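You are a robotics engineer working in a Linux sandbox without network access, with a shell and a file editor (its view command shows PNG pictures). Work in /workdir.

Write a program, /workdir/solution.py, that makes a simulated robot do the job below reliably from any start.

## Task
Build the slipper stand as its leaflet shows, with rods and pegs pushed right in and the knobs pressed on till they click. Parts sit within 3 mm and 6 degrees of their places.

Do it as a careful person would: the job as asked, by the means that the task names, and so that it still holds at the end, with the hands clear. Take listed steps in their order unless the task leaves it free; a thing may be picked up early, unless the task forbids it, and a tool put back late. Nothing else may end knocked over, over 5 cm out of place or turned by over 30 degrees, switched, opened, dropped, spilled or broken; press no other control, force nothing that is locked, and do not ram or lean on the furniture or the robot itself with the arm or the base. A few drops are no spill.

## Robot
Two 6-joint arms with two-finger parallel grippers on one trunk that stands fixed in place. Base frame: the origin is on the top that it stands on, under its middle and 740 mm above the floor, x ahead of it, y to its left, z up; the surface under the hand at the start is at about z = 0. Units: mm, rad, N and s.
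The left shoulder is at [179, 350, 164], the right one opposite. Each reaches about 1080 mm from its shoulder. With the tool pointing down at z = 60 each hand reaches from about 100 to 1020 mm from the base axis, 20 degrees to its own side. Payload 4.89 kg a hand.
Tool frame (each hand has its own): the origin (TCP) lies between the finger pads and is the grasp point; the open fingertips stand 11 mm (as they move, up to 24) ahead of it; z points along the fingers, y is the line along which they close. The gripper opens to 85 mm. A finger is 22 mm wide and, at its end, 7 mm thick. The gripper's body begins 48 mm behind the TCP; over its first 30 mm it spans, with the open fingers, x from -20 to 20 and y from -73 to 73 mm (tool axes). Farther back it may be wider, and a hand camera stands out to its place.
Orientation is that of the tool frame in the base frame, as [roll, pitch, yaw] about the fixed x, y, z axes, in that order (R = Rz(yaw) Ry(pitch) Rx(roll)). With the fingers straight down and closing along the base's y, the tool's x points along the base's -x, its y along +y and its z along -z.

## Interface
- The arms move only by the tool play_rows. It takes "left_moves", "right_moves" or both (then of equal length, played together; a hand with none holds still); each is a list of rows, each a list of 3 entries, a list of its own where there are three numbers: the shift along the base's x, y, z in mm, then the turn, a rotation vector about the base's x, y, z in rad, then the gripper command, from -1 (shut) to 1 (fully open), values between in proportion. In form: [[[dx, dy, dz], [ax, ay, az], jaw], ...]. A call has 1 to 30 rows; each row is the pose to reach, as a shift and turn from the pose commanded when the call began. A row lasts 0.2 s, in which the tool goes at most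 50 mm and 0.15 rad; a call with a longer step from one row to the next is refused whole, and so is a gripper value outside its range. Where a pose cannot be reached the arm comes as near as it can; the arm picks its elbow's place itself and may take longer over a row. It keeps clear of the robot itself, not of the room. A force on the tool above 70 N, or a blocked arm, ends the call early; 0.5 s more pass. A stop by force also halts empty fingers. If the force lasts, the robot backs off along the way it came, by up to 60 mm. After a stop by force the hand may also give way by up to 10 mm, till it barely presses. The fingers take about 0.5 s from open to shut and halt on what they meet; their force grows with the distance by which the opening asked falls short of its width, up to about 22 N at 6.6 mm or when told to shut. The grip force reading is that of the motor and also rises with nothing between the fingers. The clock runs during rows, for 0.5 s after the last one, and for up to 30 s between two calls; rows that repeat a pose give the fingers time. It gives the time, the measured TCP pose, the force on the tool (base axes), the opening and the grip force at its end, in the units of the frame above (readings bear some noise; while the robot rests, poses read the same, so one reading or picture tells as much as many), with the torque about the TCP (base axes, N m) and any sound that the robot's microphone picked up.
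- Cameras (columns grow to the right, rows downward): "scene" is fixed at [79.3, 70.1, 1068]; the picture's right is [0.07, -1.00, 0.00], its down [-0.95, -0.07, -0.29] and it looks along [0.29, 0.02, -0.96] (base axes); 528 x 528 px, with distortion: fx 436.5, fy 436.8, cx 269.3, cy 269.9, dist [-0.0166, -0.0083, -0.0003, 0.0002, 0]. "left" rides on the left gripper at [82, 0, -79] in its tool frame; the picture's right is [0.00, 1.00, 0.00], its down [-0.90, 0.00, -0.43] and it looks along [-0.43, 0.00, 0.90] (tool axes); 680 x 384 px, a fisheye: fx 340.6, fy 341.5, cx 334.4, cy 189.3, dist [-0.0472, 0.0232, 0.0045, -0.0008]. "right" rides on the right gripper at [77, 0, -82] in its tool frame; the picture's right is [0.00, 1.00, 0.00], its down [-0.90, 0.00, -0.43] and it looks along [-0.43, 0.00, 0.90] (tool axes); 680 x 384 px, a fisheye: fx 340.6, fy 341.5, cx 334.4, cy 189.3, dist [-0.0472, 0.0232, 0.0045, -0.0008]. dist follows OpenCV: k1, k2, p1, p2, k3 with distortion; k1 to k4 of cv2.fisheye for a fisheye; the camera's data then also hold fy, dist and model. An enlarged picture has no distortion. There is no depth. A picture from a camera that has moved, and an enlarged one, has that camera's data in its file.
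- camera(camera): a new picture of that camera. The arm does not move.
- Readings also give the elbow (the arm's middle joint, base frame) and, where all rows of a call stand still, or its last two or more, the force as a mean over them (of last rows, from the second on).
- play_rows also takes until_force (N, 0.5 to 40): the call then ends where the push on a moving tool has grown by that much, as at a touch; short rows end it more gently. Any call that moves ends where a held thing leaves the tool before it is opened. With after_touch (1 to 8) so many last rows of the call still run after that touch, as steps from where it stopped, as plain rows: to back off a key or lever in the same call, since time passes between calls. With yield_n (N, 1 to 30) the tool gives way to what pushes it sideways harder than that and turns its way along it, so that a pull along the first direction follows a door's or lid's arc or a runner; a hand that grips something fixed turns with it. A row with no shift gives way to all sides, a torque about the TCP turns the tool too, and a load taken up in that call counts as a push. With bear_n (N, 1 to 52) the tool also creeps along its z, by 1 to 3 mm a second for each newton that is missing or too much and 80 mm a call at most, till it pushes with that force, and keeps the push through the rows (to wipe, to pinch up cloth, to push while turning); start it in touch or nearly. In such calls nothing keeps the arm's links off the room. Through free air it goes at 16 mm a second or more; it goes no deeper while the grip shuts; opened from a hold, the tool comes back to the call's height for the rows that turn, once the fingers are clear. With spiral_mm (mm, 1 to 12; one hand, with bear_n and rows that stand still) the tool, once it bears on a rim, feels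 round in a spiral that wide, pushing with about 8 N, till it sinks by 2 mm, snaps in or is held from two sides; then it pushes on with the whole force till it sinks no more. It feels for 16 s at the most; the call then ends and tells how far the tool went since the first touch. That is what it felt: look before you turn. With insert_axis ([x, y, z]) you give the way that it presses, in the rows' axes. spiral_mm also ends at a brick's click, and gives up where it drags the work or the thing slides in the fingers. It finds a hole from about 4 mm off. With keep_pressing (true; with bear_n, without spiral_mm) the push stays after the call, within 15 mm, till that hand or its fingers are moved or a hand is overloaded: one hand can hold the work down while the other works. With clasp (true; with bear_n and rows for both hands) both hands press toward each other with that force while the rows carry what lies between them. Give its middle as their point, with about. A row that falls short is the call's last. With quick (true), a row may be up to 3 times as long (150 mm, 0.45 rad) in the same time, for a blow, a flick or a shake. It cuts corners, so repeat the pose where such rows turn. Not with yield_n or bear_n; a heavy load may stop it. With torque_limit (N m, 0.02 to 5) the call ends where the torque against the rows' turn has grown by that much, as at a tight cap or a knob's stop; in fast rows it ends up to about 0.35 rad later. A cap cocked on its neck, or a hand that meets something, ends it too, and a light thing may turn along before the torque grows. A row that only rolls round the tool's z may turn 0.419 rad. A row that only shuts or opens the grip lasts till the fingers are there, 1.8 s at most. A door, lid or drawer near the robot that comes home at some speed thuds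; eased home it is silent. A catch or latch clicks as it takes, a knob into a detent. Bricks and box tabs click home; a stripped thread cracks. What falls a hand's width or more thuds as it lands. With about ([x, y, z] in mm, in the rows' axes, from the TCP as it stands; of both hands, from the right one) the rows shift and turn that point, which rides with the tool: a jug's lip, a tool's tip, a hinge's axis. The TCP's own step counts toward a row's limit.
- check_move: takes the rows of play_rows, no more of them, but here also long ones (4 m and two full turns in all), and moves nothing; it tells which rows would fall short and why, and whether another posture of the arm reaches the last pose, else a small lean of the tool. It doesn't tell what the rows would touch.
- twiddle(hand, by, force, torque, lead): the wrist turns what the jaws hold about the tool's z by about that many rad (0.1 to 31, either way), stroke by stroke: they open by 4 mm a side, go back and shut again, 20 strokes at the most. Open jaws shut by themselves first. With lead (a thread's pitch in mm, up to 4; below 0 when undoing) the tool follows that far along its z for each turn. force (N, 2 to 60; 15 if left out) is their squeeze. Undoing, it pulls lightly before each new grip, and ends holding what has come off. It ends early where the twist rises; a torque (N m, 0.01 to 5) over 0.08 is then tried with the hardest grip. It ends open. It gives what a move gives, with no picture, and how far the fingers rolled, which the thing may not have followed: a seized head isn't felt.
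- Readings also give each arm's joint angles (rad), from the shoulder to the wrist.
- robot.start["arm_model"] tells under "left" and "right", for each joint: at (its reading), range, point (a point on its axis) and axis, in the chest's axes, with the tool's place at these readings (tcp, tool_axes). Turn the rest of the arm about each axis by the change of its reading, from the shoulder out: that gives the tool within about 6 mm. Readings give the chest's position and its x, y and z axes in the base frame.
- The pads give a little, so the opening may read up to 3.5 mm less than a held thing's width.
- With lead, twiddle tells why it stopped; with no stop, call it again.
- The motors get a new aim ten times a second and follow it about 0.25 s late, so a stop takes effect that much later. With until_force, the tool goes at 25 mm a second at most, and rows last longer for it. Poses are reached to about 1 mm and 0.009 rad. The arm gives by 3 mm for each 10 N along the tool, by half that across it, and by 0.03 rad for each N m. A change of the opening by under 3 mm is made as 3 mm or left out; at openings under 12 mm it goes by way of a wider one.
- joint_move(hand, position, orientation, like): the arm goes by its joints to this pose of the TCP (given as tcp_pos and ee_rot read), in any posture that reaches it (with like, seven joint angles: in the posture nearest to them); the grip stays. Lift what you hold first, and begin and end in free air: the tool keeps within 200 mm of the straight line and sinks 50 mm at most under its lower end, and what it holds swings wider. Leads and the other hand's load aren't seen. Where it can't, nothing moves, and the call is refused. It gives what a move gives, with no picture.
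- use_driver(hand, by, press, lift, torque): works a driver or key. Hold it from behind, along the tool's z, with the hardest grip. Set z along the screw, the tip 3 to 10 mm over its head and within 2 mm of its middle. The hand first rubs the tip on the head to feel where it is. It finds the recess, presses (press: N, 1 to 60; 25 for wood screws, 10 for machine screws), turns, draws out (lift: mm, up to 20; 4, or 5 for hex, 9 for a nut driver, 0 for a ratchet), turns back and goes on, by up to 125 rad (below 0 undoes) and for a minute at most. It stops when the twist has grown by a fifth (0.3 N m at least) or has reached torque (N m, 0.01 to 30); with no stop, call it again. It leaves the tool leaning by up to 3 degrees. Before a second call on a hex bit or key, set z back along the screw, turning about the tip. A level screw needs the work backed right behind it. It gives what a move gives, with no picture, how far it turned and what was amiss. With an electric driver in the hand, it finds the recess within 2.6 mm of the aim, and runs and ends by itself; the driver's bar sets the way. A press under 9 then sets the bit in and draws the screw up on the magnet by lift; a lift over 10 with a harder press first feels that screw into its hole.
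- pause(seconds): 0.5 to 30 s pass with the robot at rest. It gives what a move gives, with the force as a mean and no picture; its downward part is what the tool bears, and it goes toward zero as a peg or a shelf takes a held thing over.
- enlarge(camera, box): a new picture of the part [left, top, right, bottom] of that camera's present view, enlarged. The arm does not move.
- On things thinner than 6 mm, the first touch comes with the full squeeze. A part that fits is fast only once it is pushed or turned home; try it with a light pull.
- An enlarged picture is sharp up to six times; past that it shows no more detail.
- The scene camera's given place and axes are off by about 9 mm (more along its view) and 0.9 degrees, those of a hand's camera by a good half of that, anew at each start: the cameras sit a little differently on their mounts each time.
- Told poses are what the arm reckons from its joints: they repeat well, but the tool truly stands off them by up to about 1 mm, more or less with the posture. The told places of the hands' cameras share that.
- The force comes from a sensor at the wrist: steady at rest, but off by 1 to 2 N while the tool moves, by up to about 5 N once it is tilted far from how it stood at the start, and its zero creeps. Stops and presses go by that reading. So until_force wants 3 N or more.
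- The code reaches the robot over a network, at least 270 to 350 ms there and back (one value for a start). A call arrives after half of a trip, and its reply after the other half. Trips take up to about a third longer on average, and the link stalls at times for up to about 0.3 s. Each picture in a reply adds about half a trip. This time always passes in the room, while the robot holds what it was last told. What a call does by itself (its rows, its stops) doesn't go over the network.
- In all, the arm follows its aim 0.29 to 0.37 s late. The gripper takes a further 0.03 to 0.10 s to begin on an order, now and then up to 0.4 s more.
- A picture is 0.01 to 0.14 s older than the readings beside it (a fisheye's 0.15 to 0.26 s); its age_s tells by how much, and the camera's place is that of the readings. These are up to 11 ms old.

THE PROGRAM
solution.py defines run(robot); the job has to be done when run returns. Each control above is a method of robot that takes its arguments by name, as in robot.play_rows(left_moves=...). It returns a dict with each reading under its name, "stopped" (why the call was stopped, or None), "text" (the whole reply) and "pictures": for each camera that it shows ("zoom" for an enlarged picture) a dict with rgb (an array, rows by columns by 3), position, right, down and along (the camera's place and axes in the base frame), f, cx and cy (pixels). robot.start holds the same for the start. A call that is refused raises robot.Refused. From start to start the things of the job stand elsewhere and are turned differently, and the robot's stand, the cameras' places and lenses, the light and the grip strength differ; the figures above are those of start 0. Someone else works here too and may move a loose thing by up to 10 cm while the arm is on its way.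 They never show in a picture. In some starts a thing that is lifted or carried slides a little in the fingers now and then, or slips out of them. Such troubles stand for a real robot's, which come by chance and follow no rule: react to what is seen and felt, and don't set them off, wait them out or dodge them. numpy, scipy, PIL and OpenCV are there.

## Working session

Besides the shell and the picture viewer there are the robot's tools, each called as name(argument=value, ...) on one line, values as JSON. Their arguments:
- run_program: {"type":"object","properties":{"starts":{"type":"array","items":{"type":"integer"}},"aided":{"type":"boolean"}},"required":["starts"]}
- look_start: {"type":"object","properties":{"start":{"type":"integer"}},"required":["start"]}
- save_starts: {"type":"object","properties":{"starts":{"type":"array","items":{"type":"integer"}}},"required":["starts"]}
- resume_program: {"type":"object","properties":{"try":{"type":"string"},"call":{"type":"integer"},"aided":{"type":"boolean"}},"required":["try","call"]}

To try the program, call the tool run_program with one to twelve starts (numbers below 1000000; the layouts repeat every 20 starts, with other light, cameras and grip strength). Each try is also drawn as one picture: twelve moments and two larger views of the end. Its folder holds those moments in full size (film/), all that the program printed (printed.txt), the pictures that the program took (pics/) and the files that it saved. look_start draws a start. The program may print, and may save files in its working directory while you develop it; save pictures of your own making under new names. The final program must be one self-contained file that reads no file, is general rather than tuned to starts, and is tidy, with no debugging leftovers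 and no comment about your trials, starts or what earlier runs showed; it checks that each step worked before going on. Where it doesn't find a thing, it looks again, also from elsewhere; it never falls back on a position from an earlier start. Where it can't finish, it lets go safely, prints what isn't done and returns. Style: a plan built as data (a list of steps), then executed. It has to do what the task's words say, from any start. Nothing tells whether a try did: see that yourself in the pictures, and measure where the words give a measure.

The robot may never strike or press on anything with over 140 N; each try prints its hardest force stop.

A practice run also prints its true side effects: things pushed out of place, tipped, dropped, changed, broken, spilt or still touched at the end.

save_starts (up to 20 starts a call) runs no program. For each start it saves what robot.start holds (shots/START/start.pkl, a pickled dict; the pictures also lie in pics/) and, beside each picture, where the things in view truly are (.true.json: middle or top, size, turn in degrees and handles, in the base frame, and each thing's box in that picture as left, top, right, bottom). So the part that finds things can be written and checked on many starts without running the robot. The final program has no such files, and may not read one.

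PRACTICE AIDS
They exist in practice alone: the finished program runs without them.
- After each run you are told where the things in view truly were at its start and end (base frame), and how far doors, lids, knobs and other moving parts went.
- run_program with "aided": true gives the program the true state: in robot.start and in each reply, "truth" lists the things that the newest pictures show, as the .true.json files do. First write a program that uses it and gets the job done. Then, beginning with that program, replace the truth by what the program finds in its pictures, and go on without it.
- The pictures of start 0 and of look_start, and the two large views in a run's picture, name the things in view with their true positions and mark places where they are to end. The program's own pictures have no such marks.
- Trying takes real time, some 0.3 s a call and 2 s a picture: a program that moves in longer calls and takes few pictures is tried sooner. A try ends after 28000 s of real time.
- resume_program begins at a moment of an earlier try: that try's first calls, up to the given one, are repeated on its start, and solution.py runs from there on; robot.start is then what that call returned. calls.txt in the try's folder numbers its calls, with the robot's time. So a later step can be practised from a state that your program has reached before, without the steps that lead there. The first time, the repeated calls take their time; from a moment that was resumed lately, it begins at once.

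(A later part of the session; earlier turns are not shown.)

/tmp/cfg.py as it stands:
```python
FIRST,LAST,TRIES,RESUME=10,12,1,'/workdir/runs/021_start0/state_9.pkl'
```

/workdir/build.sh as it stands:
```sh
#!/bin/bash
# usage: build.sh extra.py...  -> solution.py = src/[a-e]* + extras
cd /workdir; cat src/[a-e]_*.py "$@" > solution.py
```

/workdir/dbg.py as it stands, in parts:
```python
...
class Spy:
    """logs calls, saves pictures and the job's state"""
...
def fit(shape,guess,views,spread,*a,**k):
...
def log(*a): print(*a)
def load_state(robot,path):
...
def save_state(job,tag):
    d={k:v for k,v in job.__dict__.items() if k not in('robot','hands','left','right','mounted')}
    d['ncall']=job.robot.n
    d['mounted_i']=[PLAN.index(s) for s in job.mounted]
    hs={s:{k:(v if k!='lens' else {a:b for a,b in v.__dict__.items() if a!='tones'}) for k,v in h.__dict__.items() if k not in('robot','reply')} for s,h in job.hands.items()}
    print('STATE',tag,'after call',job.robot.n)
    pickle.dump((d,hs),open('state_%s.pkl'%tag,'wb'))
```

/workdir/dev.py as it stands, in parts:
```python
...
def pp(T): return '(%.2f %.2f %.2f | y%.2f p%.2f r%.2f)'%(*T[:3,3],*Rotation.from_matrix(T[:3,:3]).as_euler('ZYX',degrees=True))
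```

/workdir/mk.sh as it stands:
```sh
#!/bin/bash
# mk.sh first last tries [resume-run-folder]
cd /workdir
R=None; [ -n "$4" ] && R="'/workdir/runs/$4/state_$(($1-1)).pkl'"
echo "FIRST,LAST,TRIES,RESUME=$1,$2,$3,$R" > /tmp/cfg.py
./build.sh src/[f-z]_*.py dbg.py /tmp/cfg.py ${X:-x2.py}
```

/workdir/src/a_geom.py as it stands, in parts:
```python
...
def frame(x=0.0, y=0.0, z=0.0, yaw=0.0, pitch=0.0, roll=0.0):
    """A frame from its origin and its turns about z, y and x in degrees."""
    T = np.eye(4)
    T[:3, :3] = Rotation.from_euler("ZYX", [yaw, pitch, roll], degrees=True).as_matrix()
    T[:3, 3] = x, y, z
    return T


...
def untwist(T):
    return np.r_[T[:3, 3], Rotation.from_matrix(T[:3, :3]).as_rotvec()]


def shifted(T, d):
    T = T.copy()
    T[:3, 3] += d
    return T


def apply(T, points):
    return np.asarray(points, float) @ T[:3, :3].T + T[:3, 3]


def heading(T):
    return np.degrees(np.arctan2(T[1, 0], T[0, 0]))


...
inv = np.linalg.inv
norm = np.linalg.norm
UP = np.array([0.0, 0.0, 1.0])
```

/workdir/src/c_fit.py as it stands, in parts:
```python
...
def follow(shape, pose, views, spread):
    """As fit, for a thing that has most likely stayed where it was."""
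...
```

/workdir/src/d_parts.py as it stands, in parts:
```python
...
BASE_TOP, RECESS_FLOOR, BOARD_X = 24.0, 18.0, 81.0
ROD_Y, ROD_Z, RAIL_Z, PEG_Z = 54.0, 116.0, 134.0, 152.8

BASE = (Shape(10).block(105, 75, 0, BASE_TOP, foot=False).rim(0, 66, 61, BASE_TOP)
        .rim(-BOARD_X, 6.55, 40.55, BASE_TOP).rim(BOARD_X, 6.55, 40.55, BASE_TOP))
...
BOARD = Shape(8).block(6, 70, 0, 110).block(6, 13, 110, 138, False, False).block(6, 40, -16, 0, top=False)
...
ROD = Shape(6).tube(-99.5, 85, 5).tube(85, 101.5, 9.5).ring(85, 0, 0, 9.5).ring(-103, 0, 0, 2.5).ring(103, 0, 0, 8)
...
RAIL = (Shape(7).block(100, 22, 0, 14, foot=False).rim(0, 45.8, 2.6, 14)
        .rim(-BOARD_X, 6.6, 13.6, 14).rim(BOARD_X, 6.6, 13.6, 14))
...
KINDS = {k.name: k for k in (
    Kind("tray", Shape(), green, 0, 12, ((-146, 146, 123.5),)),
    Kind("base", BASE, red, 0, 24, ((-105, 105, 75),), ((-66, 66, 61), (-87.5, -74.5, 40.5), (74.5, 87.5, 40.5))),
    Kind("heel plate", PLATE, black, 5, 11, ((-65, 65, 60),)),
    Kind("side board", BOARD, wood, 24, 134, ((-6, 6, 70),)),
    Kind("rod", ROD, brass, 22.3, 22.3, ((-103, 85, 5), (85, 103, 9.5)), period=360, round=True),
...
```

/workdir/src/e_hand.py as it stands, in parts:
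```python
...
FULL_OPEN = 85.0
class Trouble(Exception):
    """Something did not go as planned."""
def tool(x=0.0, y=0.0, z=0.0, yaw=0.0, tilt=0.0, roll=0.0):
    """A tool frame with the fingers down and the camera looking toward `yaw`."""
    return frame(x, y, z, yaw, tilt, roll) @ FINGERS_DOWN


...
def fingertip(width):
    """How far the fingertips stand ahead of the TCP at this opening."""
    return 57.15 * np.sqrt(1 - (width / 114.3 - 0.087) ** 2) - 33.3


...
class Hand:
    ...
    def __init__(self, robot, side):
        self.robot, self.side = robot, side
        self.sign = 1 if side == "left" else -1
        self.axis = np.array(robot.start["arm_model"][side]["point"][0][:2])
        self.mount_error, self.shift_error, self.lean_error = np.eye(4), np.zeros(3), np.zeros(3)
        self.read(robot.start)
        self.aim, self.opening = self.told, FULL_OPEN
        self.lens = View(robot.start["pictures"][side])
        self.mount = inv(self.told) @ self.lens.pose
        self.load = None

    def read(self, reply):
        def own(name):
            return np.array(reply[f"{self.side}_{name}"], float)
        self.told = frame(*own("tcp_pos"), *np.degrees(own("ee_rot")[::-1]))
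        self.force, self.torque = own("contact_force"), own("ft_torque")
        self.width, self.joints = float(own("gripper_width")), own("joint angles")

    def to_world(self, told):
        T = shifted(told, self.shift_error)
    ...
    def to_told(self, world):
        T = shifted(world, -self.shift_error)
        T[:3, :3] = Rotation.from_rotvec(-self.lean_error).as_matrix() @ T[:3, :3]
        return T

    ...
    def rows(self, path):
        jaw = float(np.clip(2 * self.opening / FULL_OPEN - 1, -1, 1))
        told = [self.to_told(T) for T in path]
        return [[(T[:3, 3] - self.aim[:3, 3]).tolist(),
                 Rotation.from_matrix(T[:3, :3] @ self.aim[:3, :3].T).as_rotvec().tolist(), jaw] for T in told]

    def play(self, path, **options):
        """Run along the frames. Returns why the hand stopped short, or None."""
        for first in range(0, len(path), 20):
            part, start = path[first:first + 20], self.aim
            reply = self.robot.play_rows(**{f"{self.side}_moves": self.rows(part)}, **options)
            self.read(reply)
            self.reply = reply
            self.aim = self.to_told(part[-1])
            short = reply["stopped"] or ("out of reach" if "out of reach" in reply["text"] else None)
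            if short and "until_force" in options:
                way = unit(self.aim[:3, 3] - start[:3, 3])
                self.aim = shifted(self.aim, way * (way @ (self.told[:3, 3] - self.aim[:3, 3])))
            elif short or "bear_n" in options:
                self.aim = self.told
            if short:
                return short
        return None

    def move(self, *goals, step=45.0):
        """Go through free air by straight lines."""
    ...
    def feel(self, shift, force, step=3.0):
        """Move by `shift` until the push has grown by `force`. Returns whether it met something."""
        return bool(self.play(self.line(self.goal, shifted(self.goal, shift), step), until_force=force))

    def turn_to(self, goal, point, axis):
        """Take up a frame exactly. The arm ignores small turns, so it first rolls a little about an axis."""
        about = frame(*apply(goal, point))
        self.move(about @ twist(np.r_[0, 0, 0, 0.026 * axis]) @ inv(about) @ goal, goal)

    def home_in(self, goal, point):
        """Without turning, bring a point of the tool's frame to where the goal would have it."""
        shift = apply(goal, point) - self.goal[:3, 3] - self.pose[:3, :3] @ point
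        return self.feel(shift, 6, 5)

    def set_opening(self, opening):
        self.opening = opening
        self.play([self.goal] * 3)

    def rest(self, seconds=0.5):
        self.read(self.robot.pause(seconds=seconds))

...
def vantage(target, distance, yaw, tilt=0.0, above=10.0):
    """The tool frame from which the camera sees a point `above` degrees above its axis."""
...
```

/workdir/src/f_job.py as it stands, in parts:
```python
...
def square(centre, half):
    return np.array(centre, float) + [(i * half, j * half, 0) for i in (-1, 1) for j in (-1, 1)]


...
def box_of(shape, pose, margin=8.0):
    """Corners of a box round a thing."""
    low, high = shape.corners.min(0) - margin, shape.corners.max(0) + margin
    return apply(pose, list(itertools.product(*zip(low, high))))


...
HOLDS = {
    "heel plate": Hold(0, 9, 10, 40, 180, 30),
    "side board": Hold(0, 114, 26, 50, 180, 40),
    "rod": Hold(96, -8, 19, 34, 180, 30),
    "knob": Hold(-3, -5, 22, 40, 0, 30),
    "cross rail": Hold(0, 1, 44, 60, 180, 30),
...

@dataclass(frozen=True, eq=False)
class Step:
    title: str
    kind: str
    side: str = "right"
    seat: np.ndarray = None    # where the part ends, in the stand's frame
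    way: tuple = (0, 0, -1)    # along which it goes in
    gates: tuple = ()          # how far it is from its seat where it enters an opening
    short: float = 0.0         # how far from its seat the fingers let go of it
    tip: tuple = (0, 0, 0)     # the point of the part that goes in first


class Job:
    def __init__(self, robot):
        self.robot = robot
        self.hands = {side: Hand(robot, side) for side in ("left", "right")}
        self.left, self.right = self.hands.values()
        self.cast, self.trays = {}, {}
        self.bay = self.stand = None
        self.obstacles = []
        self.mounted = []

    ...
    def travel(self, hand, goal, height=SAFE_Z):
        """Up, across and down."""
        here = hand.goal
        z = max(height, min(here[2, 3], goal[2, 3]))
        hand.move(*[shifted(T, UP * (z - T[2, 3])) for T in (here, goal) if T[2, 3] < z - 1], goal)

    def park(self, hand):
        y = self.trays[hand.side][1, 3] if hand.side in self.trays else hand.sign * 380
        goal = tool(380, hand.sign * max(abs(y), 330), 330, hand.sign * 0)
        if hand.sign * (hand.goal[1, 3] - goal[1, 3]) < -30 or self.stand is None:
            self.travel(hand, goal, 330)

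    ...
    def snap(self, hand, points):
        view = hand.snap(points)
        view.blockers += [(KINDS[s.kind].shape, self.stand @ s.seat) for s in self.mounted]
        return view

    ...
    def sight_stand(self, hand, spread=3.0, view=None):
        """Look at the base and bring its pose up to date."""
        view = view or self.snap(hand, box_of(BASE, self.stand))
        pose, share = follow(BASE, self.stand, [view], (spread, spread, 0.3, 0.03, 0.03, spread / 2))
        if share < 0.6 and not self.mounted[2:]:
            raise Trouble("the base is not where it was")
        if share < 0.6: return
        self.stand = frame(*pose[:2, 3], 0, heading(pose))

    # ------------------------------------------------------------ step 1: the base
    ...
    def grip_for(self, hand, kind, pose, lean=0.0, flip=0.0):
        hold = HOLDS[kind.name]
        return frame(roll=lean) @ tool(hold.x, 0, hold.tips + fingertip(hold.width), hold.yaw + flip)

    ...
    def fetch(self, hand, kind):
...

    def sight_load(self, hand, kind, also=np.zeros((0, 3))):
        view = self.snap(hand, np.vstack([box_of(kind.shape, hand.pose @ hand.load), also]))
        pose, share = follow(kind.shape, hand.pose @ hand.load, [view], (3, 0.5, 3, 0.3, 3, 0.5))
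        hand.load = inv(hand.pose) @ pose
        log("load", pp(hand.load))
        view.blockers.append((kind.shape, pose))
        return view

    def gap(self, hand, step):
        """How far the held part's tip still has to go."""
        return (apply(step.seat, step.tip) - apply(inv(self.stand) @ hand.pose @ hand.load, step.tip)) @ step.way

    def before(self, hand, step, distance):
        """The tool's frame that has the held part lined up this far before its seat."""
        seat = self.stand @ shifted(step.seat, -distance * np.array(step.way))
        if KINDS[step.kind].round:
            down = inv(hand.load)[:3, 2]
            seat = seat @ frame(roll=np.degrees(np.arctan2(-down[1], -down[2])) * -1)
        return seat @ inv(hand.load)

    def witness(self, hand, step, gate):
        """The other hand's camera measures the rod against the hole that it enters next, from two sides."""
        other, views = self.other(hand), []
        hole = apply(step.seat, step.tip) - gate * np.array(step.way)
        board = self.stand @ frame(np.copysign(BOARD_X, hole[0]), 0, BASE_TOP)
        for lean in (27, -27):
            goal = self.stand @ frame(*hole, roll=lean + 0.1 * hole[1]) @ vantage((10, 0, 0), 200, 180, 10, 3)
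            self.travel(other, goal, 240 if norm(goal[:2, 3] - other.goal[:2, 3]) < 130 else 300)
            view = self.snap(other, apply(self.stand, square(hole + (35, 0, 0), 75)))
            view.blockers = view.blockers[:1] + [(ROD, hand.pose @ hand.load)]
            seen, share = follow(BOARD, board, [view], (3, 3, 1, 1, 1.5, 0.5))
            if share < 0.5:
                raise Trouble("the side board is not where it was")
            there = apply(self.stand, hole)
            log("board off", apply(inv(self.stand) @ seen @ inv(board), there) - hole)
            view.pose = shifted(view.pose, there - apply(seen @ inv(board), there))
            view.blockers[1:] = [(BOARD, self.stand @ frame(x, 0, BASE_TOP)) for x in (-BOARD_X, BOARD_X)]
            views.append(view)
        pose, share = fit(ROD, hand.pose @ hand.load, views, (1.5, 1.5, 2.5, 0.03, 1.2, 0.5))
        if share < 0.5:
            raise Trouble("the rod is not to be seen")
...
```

View /tmp/m.png

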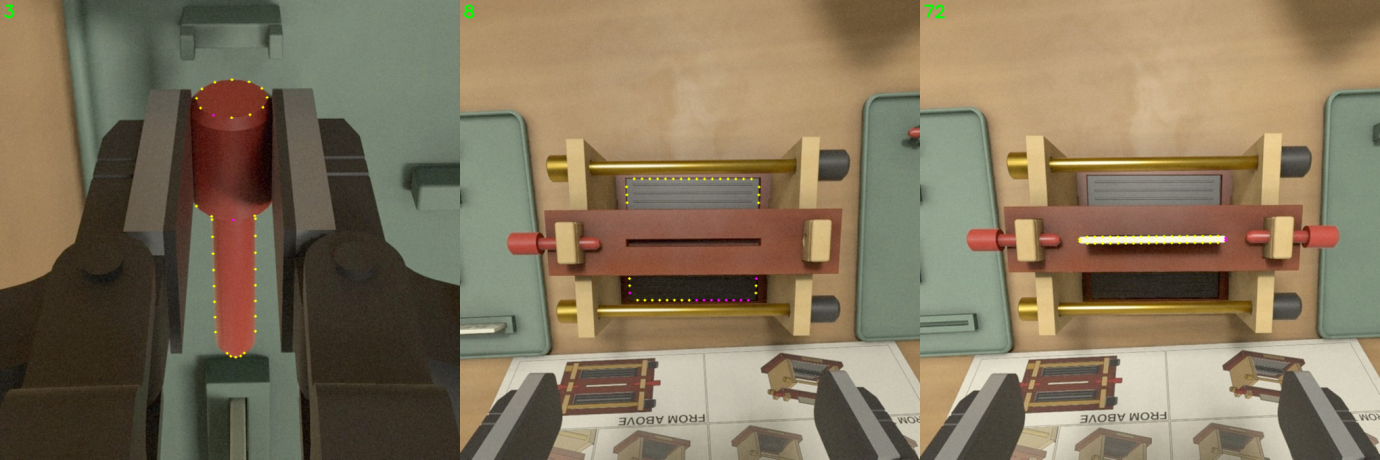

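View /workdir/runs/022_start0/film.png

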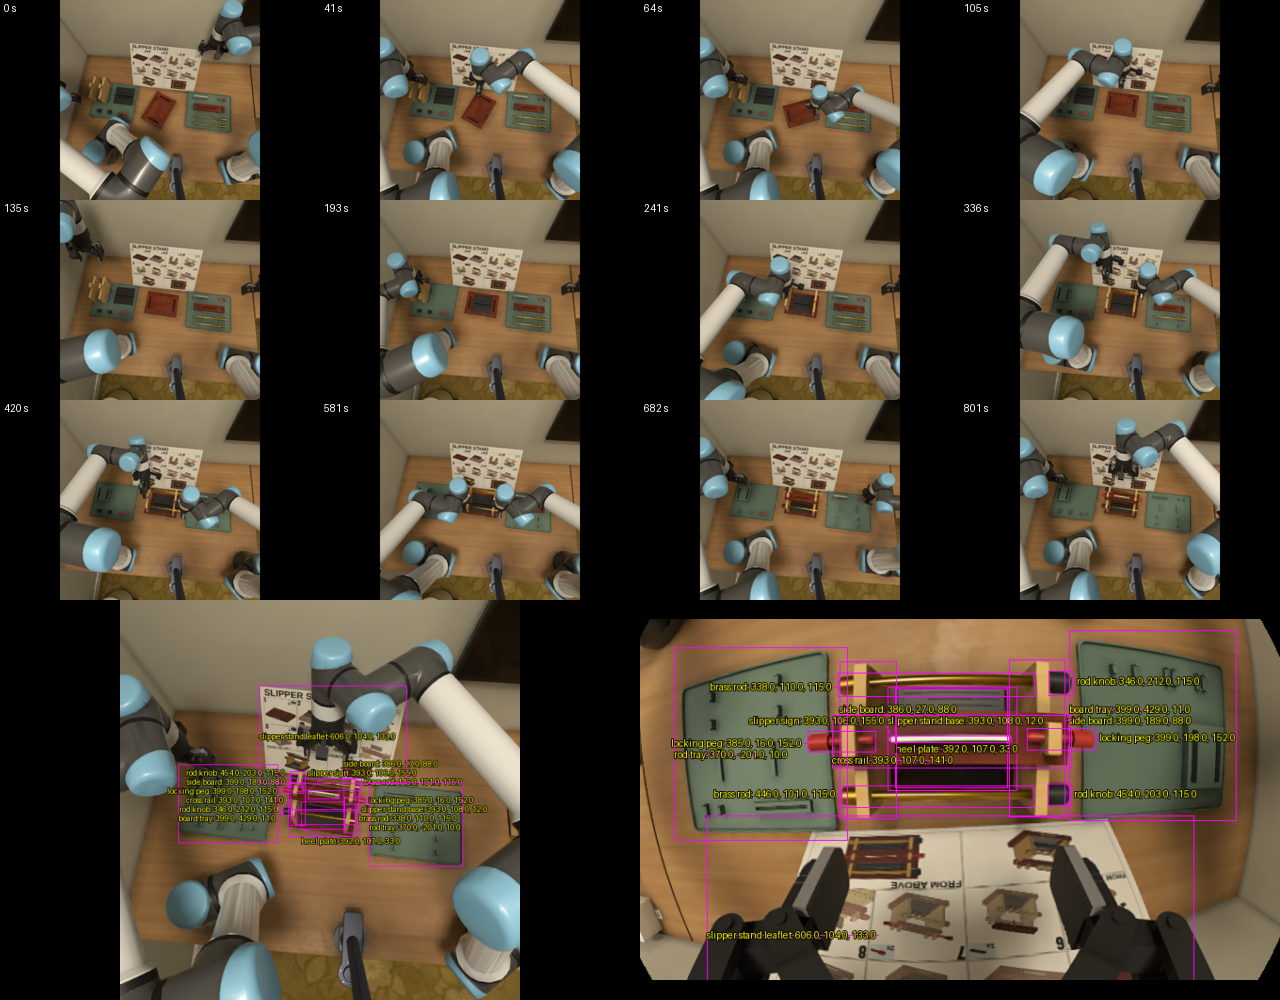

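```bash
cd /workdir; cp -r src src_v1; python - <<'E'
p='src/f_job.py'; s=open(p).read()

# ---- step record
a=s.index("@dataclass(frozen=True, eq=False)\nclass Step"); b=s.index("class Job:")
s=s[:a]+'''@dataclass(frozen=True, eq=False)
class Step:
    title: str
    action: Callable
    kind: str = None
    side: str = "right"
    seat: np.ndarray = None    # where the part ends, in the stand's frame
    way: tuple = (0, 0, -1)    # along which it goes in
    gates: tuple = ()          # how far it is from its seat where it enters an opening
    short: float = 0.0         # how far from its seat the fingers let go of it
    tip: tuple = (0, 0, 0)     # the point of the part that goes in first


'''+s[b:]
s=s.replace("self.bay = self.stand = None","self.bay = self.stand = self.site = None")
s=s.replace('''        if share < 0.6 and not self.mounted[2:]:
            raise Trouble("the base is not where it was")
        if share < 0.6: return
        self.stand = frame(''','''        if share < 0.6:
            raise Trouble("the base is not where it was")
        self.stand = self.site = frame(''')

a=s.index("    def sight_load(self")
s=s[:a]+'''    def sight_load(self, hand, kind, also=np.zeros((0, 3))):
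        """Look at the part in the hand and bring its place there up to date."""
        view = self.snap(hand, np.vstack([box_of(kind.shape, hand.pose @ hand.load), also]))
        pose, share = follow(kind.shape, hand.pose @ hand.load, [view], (3, 0.5, 3, 0.3, 3, 0.5))
        if share < 0.5:
            pose, share = max((fit(kind.shape, hand.pose @ frame(pitch=turn) @ hand.load, [view], (5, 0.5, 5, 0.3, 3, 0.5))
                               for turn in range(-18, 19, 6)), key=lambda found: found[1])
        if share < 0.4 or abs(hand.width - HOLDS[kind.name].width) > 4:
            raise Trouble(f"the {kind.name} is not in the hand as it was")
        hand.load = inv(hand.pose) @ pose
        log("load", pp(hand.load), round(share, 2))
        view.blockers.append((kind.shape, pose))
        return view

    # ------------------------------------------------------------ lining a part up

    def gap(self, hand, step):
        """How far the held part's tip still has to go."""
        return (apply(step.seat, step.tip) - apply(inv(self.site) @ hand.pose @ hand.load, step.tip)) @ step.way

    def before(self, hand, step, distance):
        """The tool's frame that has the held part lined up this far before its seat."""
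        seat = self.site @ shifted(step.seat, -distance * np.array(step.way))
        if KINDS[step.kind].round:
            down = inv(hand.load)[:3, 2]
            seat = seat @ frame(roll=-np.degrees(np.arctan2(down[1], -down[2])))
        return seat @ inv(hand.load)

    def witness(self, hand, step, gate):
        """The other hand's camera measures the rod against the hole that it enters next, from two sides."""
        other, views = self.other(hand), []
        hole = apply(step.seat, step.tip) - gate * np.array(step.way)
        board = self.stand @ frame(np.copysign(BOARD_X, hole[0]), 0, BASE_TOP)
        for lean in (27, -27):
            goal = self.stand @ frame(*hole, roll=lean + 0.1 * hole[1]) @ vantage((10, 0, 0), 200, 180, 10, 3)
            self.travel(other, goal, 240 if norm(goal[:2, 3] - other.goal[:2, 3]) < 130 else 300)
            view = self.snap(other, apply(self.stand, square(hole + (35, 0, 0), 75)))
            view.blockers = view.blockers[:1] + [(ROD, hand.pose @ hand.load)]
            seen, share = follow(BOARD, board, [view], (2, 2, 1, 1, 1.5, 0.5))
            if share < 0.5:
                raise Trouble("the side board is not where it was")
            there = apply(self.stand, hole)
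            log("board off", apply(inv(self.stand) @ seen @ inv(board), there) - hole, round(share, 2))
            view.pose = shifted(view.pose, there - apply(seen @ inv(board), there))
            view.blockers[1:] = [(BOARD, self.stand @ frame(x, 0, BASE_TOP)) for x in (-BOARD_X, BOARD_X)]
            views.append(view)
        pose, share = fit(ROD, hand.pose @ hand.load, views, (1.5, 1.5, 2.5, 0.03, 1.2, 0.5))
        if share < 0.5:
            raise Trouble("the rod is not to be seen")
        log("witness", apply(inv(self.stand) @ pose, step.tip), "own", apply(inv(self.stand) @ hand.pose @ hand.load, step.tip), round(share, 2))
        hand.load = inv(hand.pose) @ pose

    def look(self, hand, step, gate):
        """Measure the held part and, where it shows, what the part goes into."""
        kind = KINDS[step.kind]
        if kind.round:
            self.sight_load(hand, kind)
            if step.kind == "rod":
                self.witness(hand, step, gate)
        elif step.kind == "sign":
            rail = self.site @ frame(z=RAIL_Z)
            rail, share = follow(RAIL, rail, [self.sight_load(hand, kind, box_of(RAIL, rail))], (2, 1, 0.3, 0.1, 0.1, 0.5))
            if share < 0.5:
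                raise Trouble("the cross rail is not where it was")
            self.site = frame(*rail[:2, 3], 0, heading(rail))
        elif step.kind == "cross rail":
            self.sight_load(hand, kind)
        else:
            self.sight_stand(hand, 2, self.sight_load(hand, kind, box_of(BASE, self.stand)))

    def line_up(self, hand, step, gate):
        """Bring the part's tip, truly aligned, to 3 mm before an opening."""
        tip, way = np.array(step.tip), self.stand[:3, :3] @ step.way
        self.look(hand, step, gate)
        for _ in range(3):
            hand.turn_to(self.before(hand, step, gate + 9), apply(hand.load, tip), way)
            self.look(hand, step, gate)
            goal = self.before(hand, step, gate + 3)
            if norm(untwist(inv(goal) @ hand.pose)[3:]) < 0.03:
                break
        hand.home_in(goal, apply(hand.load, tip))
        log("lined", pp(inv(self.site) @ hand.pose @ hand.load), apply(inv(self.site) @ hand.pose @ hand.load, tip))

    def advance(self, hand, step, gap):
        """Push the part on until it is this far from its seat. Returns whether it got there."""
        hand.feel(self.stand[:3, :3] @ step.way * (self.gap(hand, step) - (gap or -3)), 5, 6)
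        log("part", pp(inv(self.site) @ hand.pose @ hand.load), round(self.gap(hand, step), 1))
        return self.gap(hand, step) < gap + 2.5

    def withdraw(self, hand, step, gap):
        hand.feel(self.stand[:3, :3] @ step.way * min(0, self.gap(hand, step) - gap), 15, 6)

    def pass_gate(self, hand, step, gate, end):
        """Put the part's tip through an opening. What stops on the rim feels round, or is lined up anew."""
        for _ in range(3):
            self.line_up(hand, step, gate)
            if self.advance(hand, step, end):
                return
            if step.way[2]:
                hand.play([hand.goal] * 5, bear_n=10, spiral_mm=3)
                log("spiral", pp(inv(self.site) @ hand.pose @ hand.load), round(self.gap(hand, step), 1))
                if self.gap(hand, step) < end + 2.5:
                    return
            self.withdraw(hand, step, gate + 12)
        raise Trouble(f"the {step.kind} does not go in")

    # ------------------------------------------------------------ pressing

    def prop(self, hand, point, way, run):
        """Bring the side of the shut fingers to a point of the stand, along `way`."""
        way = np.array(way, float)
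        goal = self.stand @ tool(*point - 11 * way + UP * (fingertip(0) - 7), 180 * (way[0] < 0))
        start = shifted(goal, -run * self.stand[:3, :3] @ way)
        hand.opening = 0
        self.travel(hand, shifted(start, 25 * UP), 200)
        if hand.feel(-25 * UP, 5, 5):
            raise Trouble("something is in the fingers' way")
        hand.feel(goal[:3, 3] - hand.goal[:3, 3], 4, 3)
        log("prop", pp(inv(self.stand) @ hand.pose))

    def leave(self, hand, way):
        back = shifted(hand.goal, -10 * self.stand[:3, :3] @ way)
        hand.move(back, shifted(back, 70 * UP))

    def play_both(self, goals):
        reply = self.robot.play_rows(**{f"{hand.side}_moves": hand.rows([T] * 3) for hand, T in goals.items()})
        for hand, T in goals.items():
            hand.read(reply)
            hand.aim = hand.told if reply["stopped"] else hand.to_told(T)

    def squeeze(self, end, force):
        """The right hand holds its fingers at `end` while the left closes in, until a snap or that force."""
        way = self.stand[:3, 0]
        idle = (self.right.force - self.left.force) @ way / 2
        for _ in range(14):
            back = np.clip(end + 11 - apply(inv(self.stand), self.right.pose[:3, 3])[0], -2, 2)
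            self.play_both({self.left: shifted(self.left.goal, 1.2 * way), self.right: shifted(self.right.goal, back * way)})
            push = (self.right.force - self.left.force) @ way / 2 - min(idle, 0)
            log("sq", round(back, 1), round(push, 1), round(apply(inv(self.stand), self.left.pose[:3, 3])[0], 1), self.left.snapped)
            if self.left.snapped or push > force:
                break
        self.play_both({hand: hand.pose for hand in self.hands.values()})
        return push

    # ------------------------------------------------------------ checking

    def inspect(self, hand, steps, limit=2.5):
        """Look at the stand. Returns those of the steps whose part is not in its seat."""
        self.park(self.other(hand))
        hand.opening = FULL_OPEN
        for aside in (0, 35 * hand.sign, -20 * hand.sign):
            self.travel(hand, vantage(apply(self.stand, (0, 0, 70)), 330, heading(self.stand) + 90 - aside, -8), 260)
            view = self.snap(hand, apply(self.stand, list(itertools.product((-125, 125), (-80, 80), (0, 170)))))
            self.sight_stand(hand, 3, view)
            steps = [step for step in steps if not self.offset(view, step) < limit]
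            if not steps:
                break
        return steps

    def offset(self, view, step):
        """How far a part is from its seat."""
        seat, kind = self.stand @ step.seat, KINDS[step.kind]
        every, view.blockers = view.blockers, [(shape, T) for shape, T in view.blockers if not np.allclose(T, seat, atol=8)]
        spread = (0.5, 0.5, 1, 0.3, 2, 0.3) if kind.shape is BOARD else (3, 1, 1, 0.3, 0.5, 0.5)
        pose, share = follow(kind.shape, seat, [view], spread)
        view.blockers = every
        middle = kind.shape.corners.mean(0)
        log("is", step.title, pp(inv(seat) @ pose), round(share, 2))
        return norm(apply(pose, middle) - apply(seat, middle)) if share > 0.45 else np.inf

    # ------------------------------------------------------------ the steps

    def bring(self, step):
        """Have the step's part in the hand, before its first opening."""
        hand = self.hands[step.side]
        if hand.load is None:
            self.park(self.other(hand))
            self.fetch(hand, KINDS[step.kind])
        self.site = self.stand
        self.travel(hand, self.before(hand, step, step.gates[0] + 30), 230)
        return hand

    def release(self, hand, step):
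        hand.load = None
        hand.set_opening(HOLDS[step.kind].opening)
        hand.move(shifted(hand.goal, 60 * UP))
        if step not in self.mounted:
            self.mounted.append(step)

    def confirm(self, hand, step, limit=6.0):
        if self.inspect(hand, [step], limit):
            raise Trouble(f"the {step.kind} is not in its seat")

    def lower(self, step):
        """A part that goes in from above."""
        if step not in self.mounted:
            hand = self.bring(step)
            self.pass_gate(hand, step, step.gates[0], 0)
            self.release(hand, step)
        self.confirm(self.hands[step.side], step)

    def slide_in(self, step):
        """A rod or a peg: threaded by its head, and pushed the rest of the way with the shut fingers."""
        hand, way = self.hands[step.side], self.stand[:3, :3] @ step.way
        if step not in self.mounted:
            self.bring(step)
            for gate in step.gates:
                if gate < step.gates[0]:
                    self.other(hand).move(shifted(self.other(hand).goal, way * (step.gates[0] - gate)))
                    if not self.advance(hand, step, gate + 15):
                        raise Trouble(f"the {step.kind} is stuck")
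                self.pass_gate(hand, step, gate, step.short if gate == step.gates[-1] else gate - 20)
            self.release(hand, step)
            self.park(self.other(hand))
        end = KINDS[step.kind].shape.corners[:, 0].max() + 1.5
        self.prop(hand, apply(step.seat, (end, 0, 0)), step.way, step.short + 10)
        self.leave(hand, step.way)
        self.confirm(hand, step)

    def press_on(self, step):
        """A knob: the right hand backs the rod's head while the left presses the knob on till it snaps."""
        head = np.array([ROD_END, step.seat[1, 3], ROD_Z])
        if step not in self.mounted:
            hand = self.bring(step)
            hand.snapped = False
            self.prop(self.right, head, LEFT, 14)
            self.pass_gate(hand, step, step.gates[0], 4)
            self.squeeze(ROD_END, 22)
            self.release(hand, step)
        elif not self.left.snapped:
            self.prop(self.right, head, LEFT, 14)
        if not self.left.snapped:
            self.prop(self.left, apply(step.seat, (-14.5, 0, 0)), RIGHT, 14)
            self.squeeze(ROD_END, 40)
            self.leave(self.left, RIGHT)
        self.leave(self.right, LEFT)
        if not self.left.snapped:
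            raise Trouble("the knob did not snap on")
        self.confirm(self.left, step, 8)

    def straighten(self, step):
        """Stand the side boards upright by pinching each tenon where it belongs."""
        hand, boards = self.hands[step.side], [s for s in self.mounted if s.kind == "side board"]
        self.inspect(hand, [])
        for board in boards:
            grip = self.stand @ board.seat @ tool(0, 0, 124 + fingertip(12), 90)
            hand.opening = 44
            self.travel(hand, shifted(grip, 35 * UP), 230)
            if hand.feel(-35 * UP, 5, 5):
                raise Trouble("something is in the fingers' way")
            hand.set_opening(0)
            hand.set_opening(30)
            hand.move(shifted(hand.goal, 45 * UP))
        if self.inspect(hand, boards, 1.8):
            raise Trouble("a side board leans")

    def push_pegs(self, step):
        """Both hands push the pegs right in, which also stands the frame upright."""
        for hand, way in ((self.right, LEFT), (self.left, RIGHT)):
            self.prop(hand, np.array([-way[0] * PEG_END, 0, PEG_Z]), way, 12)
        push = self.squeeze(PEG_END, 7)
        self.leave(self.left, RIGHT)
        self.leave(self.right, LEFT)
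        if push < 5 or self.inspect(self.right, [s for s in self.mounted if s.kind == "peg"]):
            raise Trouble("a peg is not right in")

    def review(self, step):
        """Measure every part. A frame that leans is stood up again."""
        if self.inspect(self.right, self.mounted, 2.0):
            self.push_pegs(step)
            amiss = self.inspect(self.right, self.mounted, 3.0)
            if amiss:
                raise Trouble("not in its seat: " + ", ".join(s.title for s in amiss))
        self.park(self.right)

    # ------------------------------------------------------------ when a step fails

    def recover(self, step):
        """Get both hands clear of the work. A part that is still held stays in the hand."""
        for hand in self.hands.values():
            hand.rest()
            if hand.load is not None and abs(hand.width - HOLDS[step.kind].width) > 4:
                hand.load = None
        hand = self.hands[step.side]
        if hand.load is not None and norm((hand.pose @ hand.load - self.stand @ step.seat)[:3, 3]) < step.gates[0] + 25:
            self.withdraw(hand, step, step.gates[0] + 30)
        for hand in self.hands.values():
            if hand.load is None and hand.pose[2, 3] < 220:
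                hand.set_opening(min(FULL_OPEN, hand.width + 8))
                hand.feel(UP * (230 - hand.pose[2, 3]), 15, 6)


LEFT, RIGHT = (-1, 0, 0), (1, 0, 0)
PLAN = [
    Step("base, label to the front", Job.place_base),
    Step("heel plate", Job.lower, "heel plate", "left", frame(z=RECESS_FLOOR), gates=(6,)),
    Step("right side board", Job.lower, "side board", "left", frame(BOARD_X, 0, BASE_TOP), gates=(18,), tip=(0, 0, -18)),
    Step("left side board", Job.lower, "side board", "left", frame(-BOARD_X, 0, BASE_TOP), gates=(18,), tip=(0, 0, -18)),
    Step("back rod", Job.slide_in, "rod", "right", frame(2, ROD_Y, ROD_Z), LEFT, (188, 26), 10, (-103, 0, 0)),
    Step("front rod", Job.slide_in, "rod", "right", frame(2, -ROD_Y, ROD_Z), LEFT, (188, 26), 10, (-103, 0, 0)),
    Step("back knob", Job.press_on, "knob", "left", frame(-99.5, ROD_Y, ROD_Z), RIGHT, (16,), 0, (12.5, 0, 0)),
    Step("front knob", Job.press_on, "knob", "left", frame(-99.5, -ROD_Y, ROD_Z), RIGHT, (16,), 0, (12.5, 0, 0)),
    Step("side boards upright", Job.straighten),
    Step("cross rail", Job.lower, "cross rail", "right", frame(z=RAIL_Z), gates=(33,)),
    Step("right peg", Job.slide_in, "peg", "right", frame(90, 0, PEG_Z), LEFT, (27,), 8, (-30, 0, 0)),
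    Step("left peg", Job.slide_in, "peg", "left", frame(-90, 0, PEG_Z, 180), RIGHT, (27,), 8, (-30, 0, 0)),
    Step("pegs right in", Job.push_pegs),
    Step("sign", Job.lower, "sign", "right", frame(z=RAIL_Z + 5), gates=(9,)),
    Step("last check", Job.review),
]
'''
open(p,'w').write(s)

p='src/d_parts.py'; s=open(p).read()
s=s.replace("ROD_Y, ROD_Z, RAIL_Z, PEG_Z = 54.0, 116.0, 134.0, 152.8","ROD_Y, ROD_Z, ROD_END = 54.0, 116.0, 105.0\nRAIL_Z, PEG_Z, PEG_END = 134.0, 152.8, 120.0")
open(p,'w').write(s)
p='src/e_hand.py'; s=open(p).read()
s=s.replace("        self.load = None\n","        self.load = None\n",1)
s=s.replace("        self.read(robot.start)\n","        self.snapped = False\n        self.read(robot.start)\n")
s=s.replace('''own("joint angles")
''','''own("joint angles")
        self.snapped |= any("snap" in line for line in reply.get("text", "").splitlines() if "heard" in line)
''')
s=s.replace("            self.reply = reply\n","")
open(p,'w').write(s)
E
cat > x2.py <<'E'
def run(robot):
    import traceback
    job=Job(Spy(robot)) if not RESUME else load_state(Spy(robot),RESUME)
    out=[]
    try:
        for i,step in enumerate(PLAN):
            if i<FIRST or i>LAST: continue
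            for attempt in range(TRIES):
                print('=== step',i,step.title)
                try:
                    step.action(job,step)
                    break
                except (Trouble,robot.Refused) as e:
                    print('TROUBLE',e); out.append('%d:%s'%(i,str(e)[:70]))
                    job.recover(step)
            else: out.append('GAVE UP'); break
            save_state(job,str(i))
    except Exception: print(traceback.format_exc()[-900:]); out.append('CRASH')
    print(' '*1500); print(out)
E
grep -n "16\b" src/d_parts.py | head; python - <<'E'
import numpy as np
# check roll handling of leaned grips
exec(open('/workdir/dev.py').read()); exec(open('/workdir/src/f_job.py').read())
j=Job.__new__(Job); j.site=frame()
class H: pass
for st in (PLAN[4],PLAN[6],PLAN[11]):
  for lean in (0,20):
    h=H(); h.load=inv(j.grip_for(h,KINDS[st.kind],None,lean))
    print(st.title,lean,pp(j.before(h,st,0)), j.before(h,st,0)[:3,2])
E
```

```text
6:ROD_Y, ROD_Z, ROD_END = 54.0, 116.0, 105.0
12:BOARD = Shape(8).block(6, 70, 0, 110).block(6, 13, 110, 138, False, False).block(6, 40, -16, 0, top=False)
back rod 0 (98.00 54.00 131.67 | y-0.00 p0.00 r180.00) [ 0.  0. -1.]
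back rod 20 (98.00 54.00 131.67 | y-0.00 p0.00 r180.00) [-0.  0. -1.]
back knob 0 (-102.50 54.00 134.53 | y180.00 p0.00 r180.00) [ 0.  0. -1.]
back knob 20 (-102.50 54.00 134.53 | y180.00 p0.00 r180.00) [ 0.  0. -1.]
left peg 0 (-110.00 0.00 175.29 | y180.00 p0.00 r180.00) [ 0.  0. -1.]
left peg 20 (-110.00 0.00 175.29 | y180.00 p0.00 r180.00) [-0. -0. -1.]
```

```bash
cd /workdir; sed -i 's/gates=(18,), tip=(0, 0, -18)/gates=(16,), tip=(0, 0, -16)/' src/f_job.py; sed -i 's/Kind("side board", BOARD, wood, 24, 134,/Kind("side board", BOARD, wood, 22, 132,/' src/d_parts.py; ./mk.sh 0 14 3
```

```text
(no output)
```

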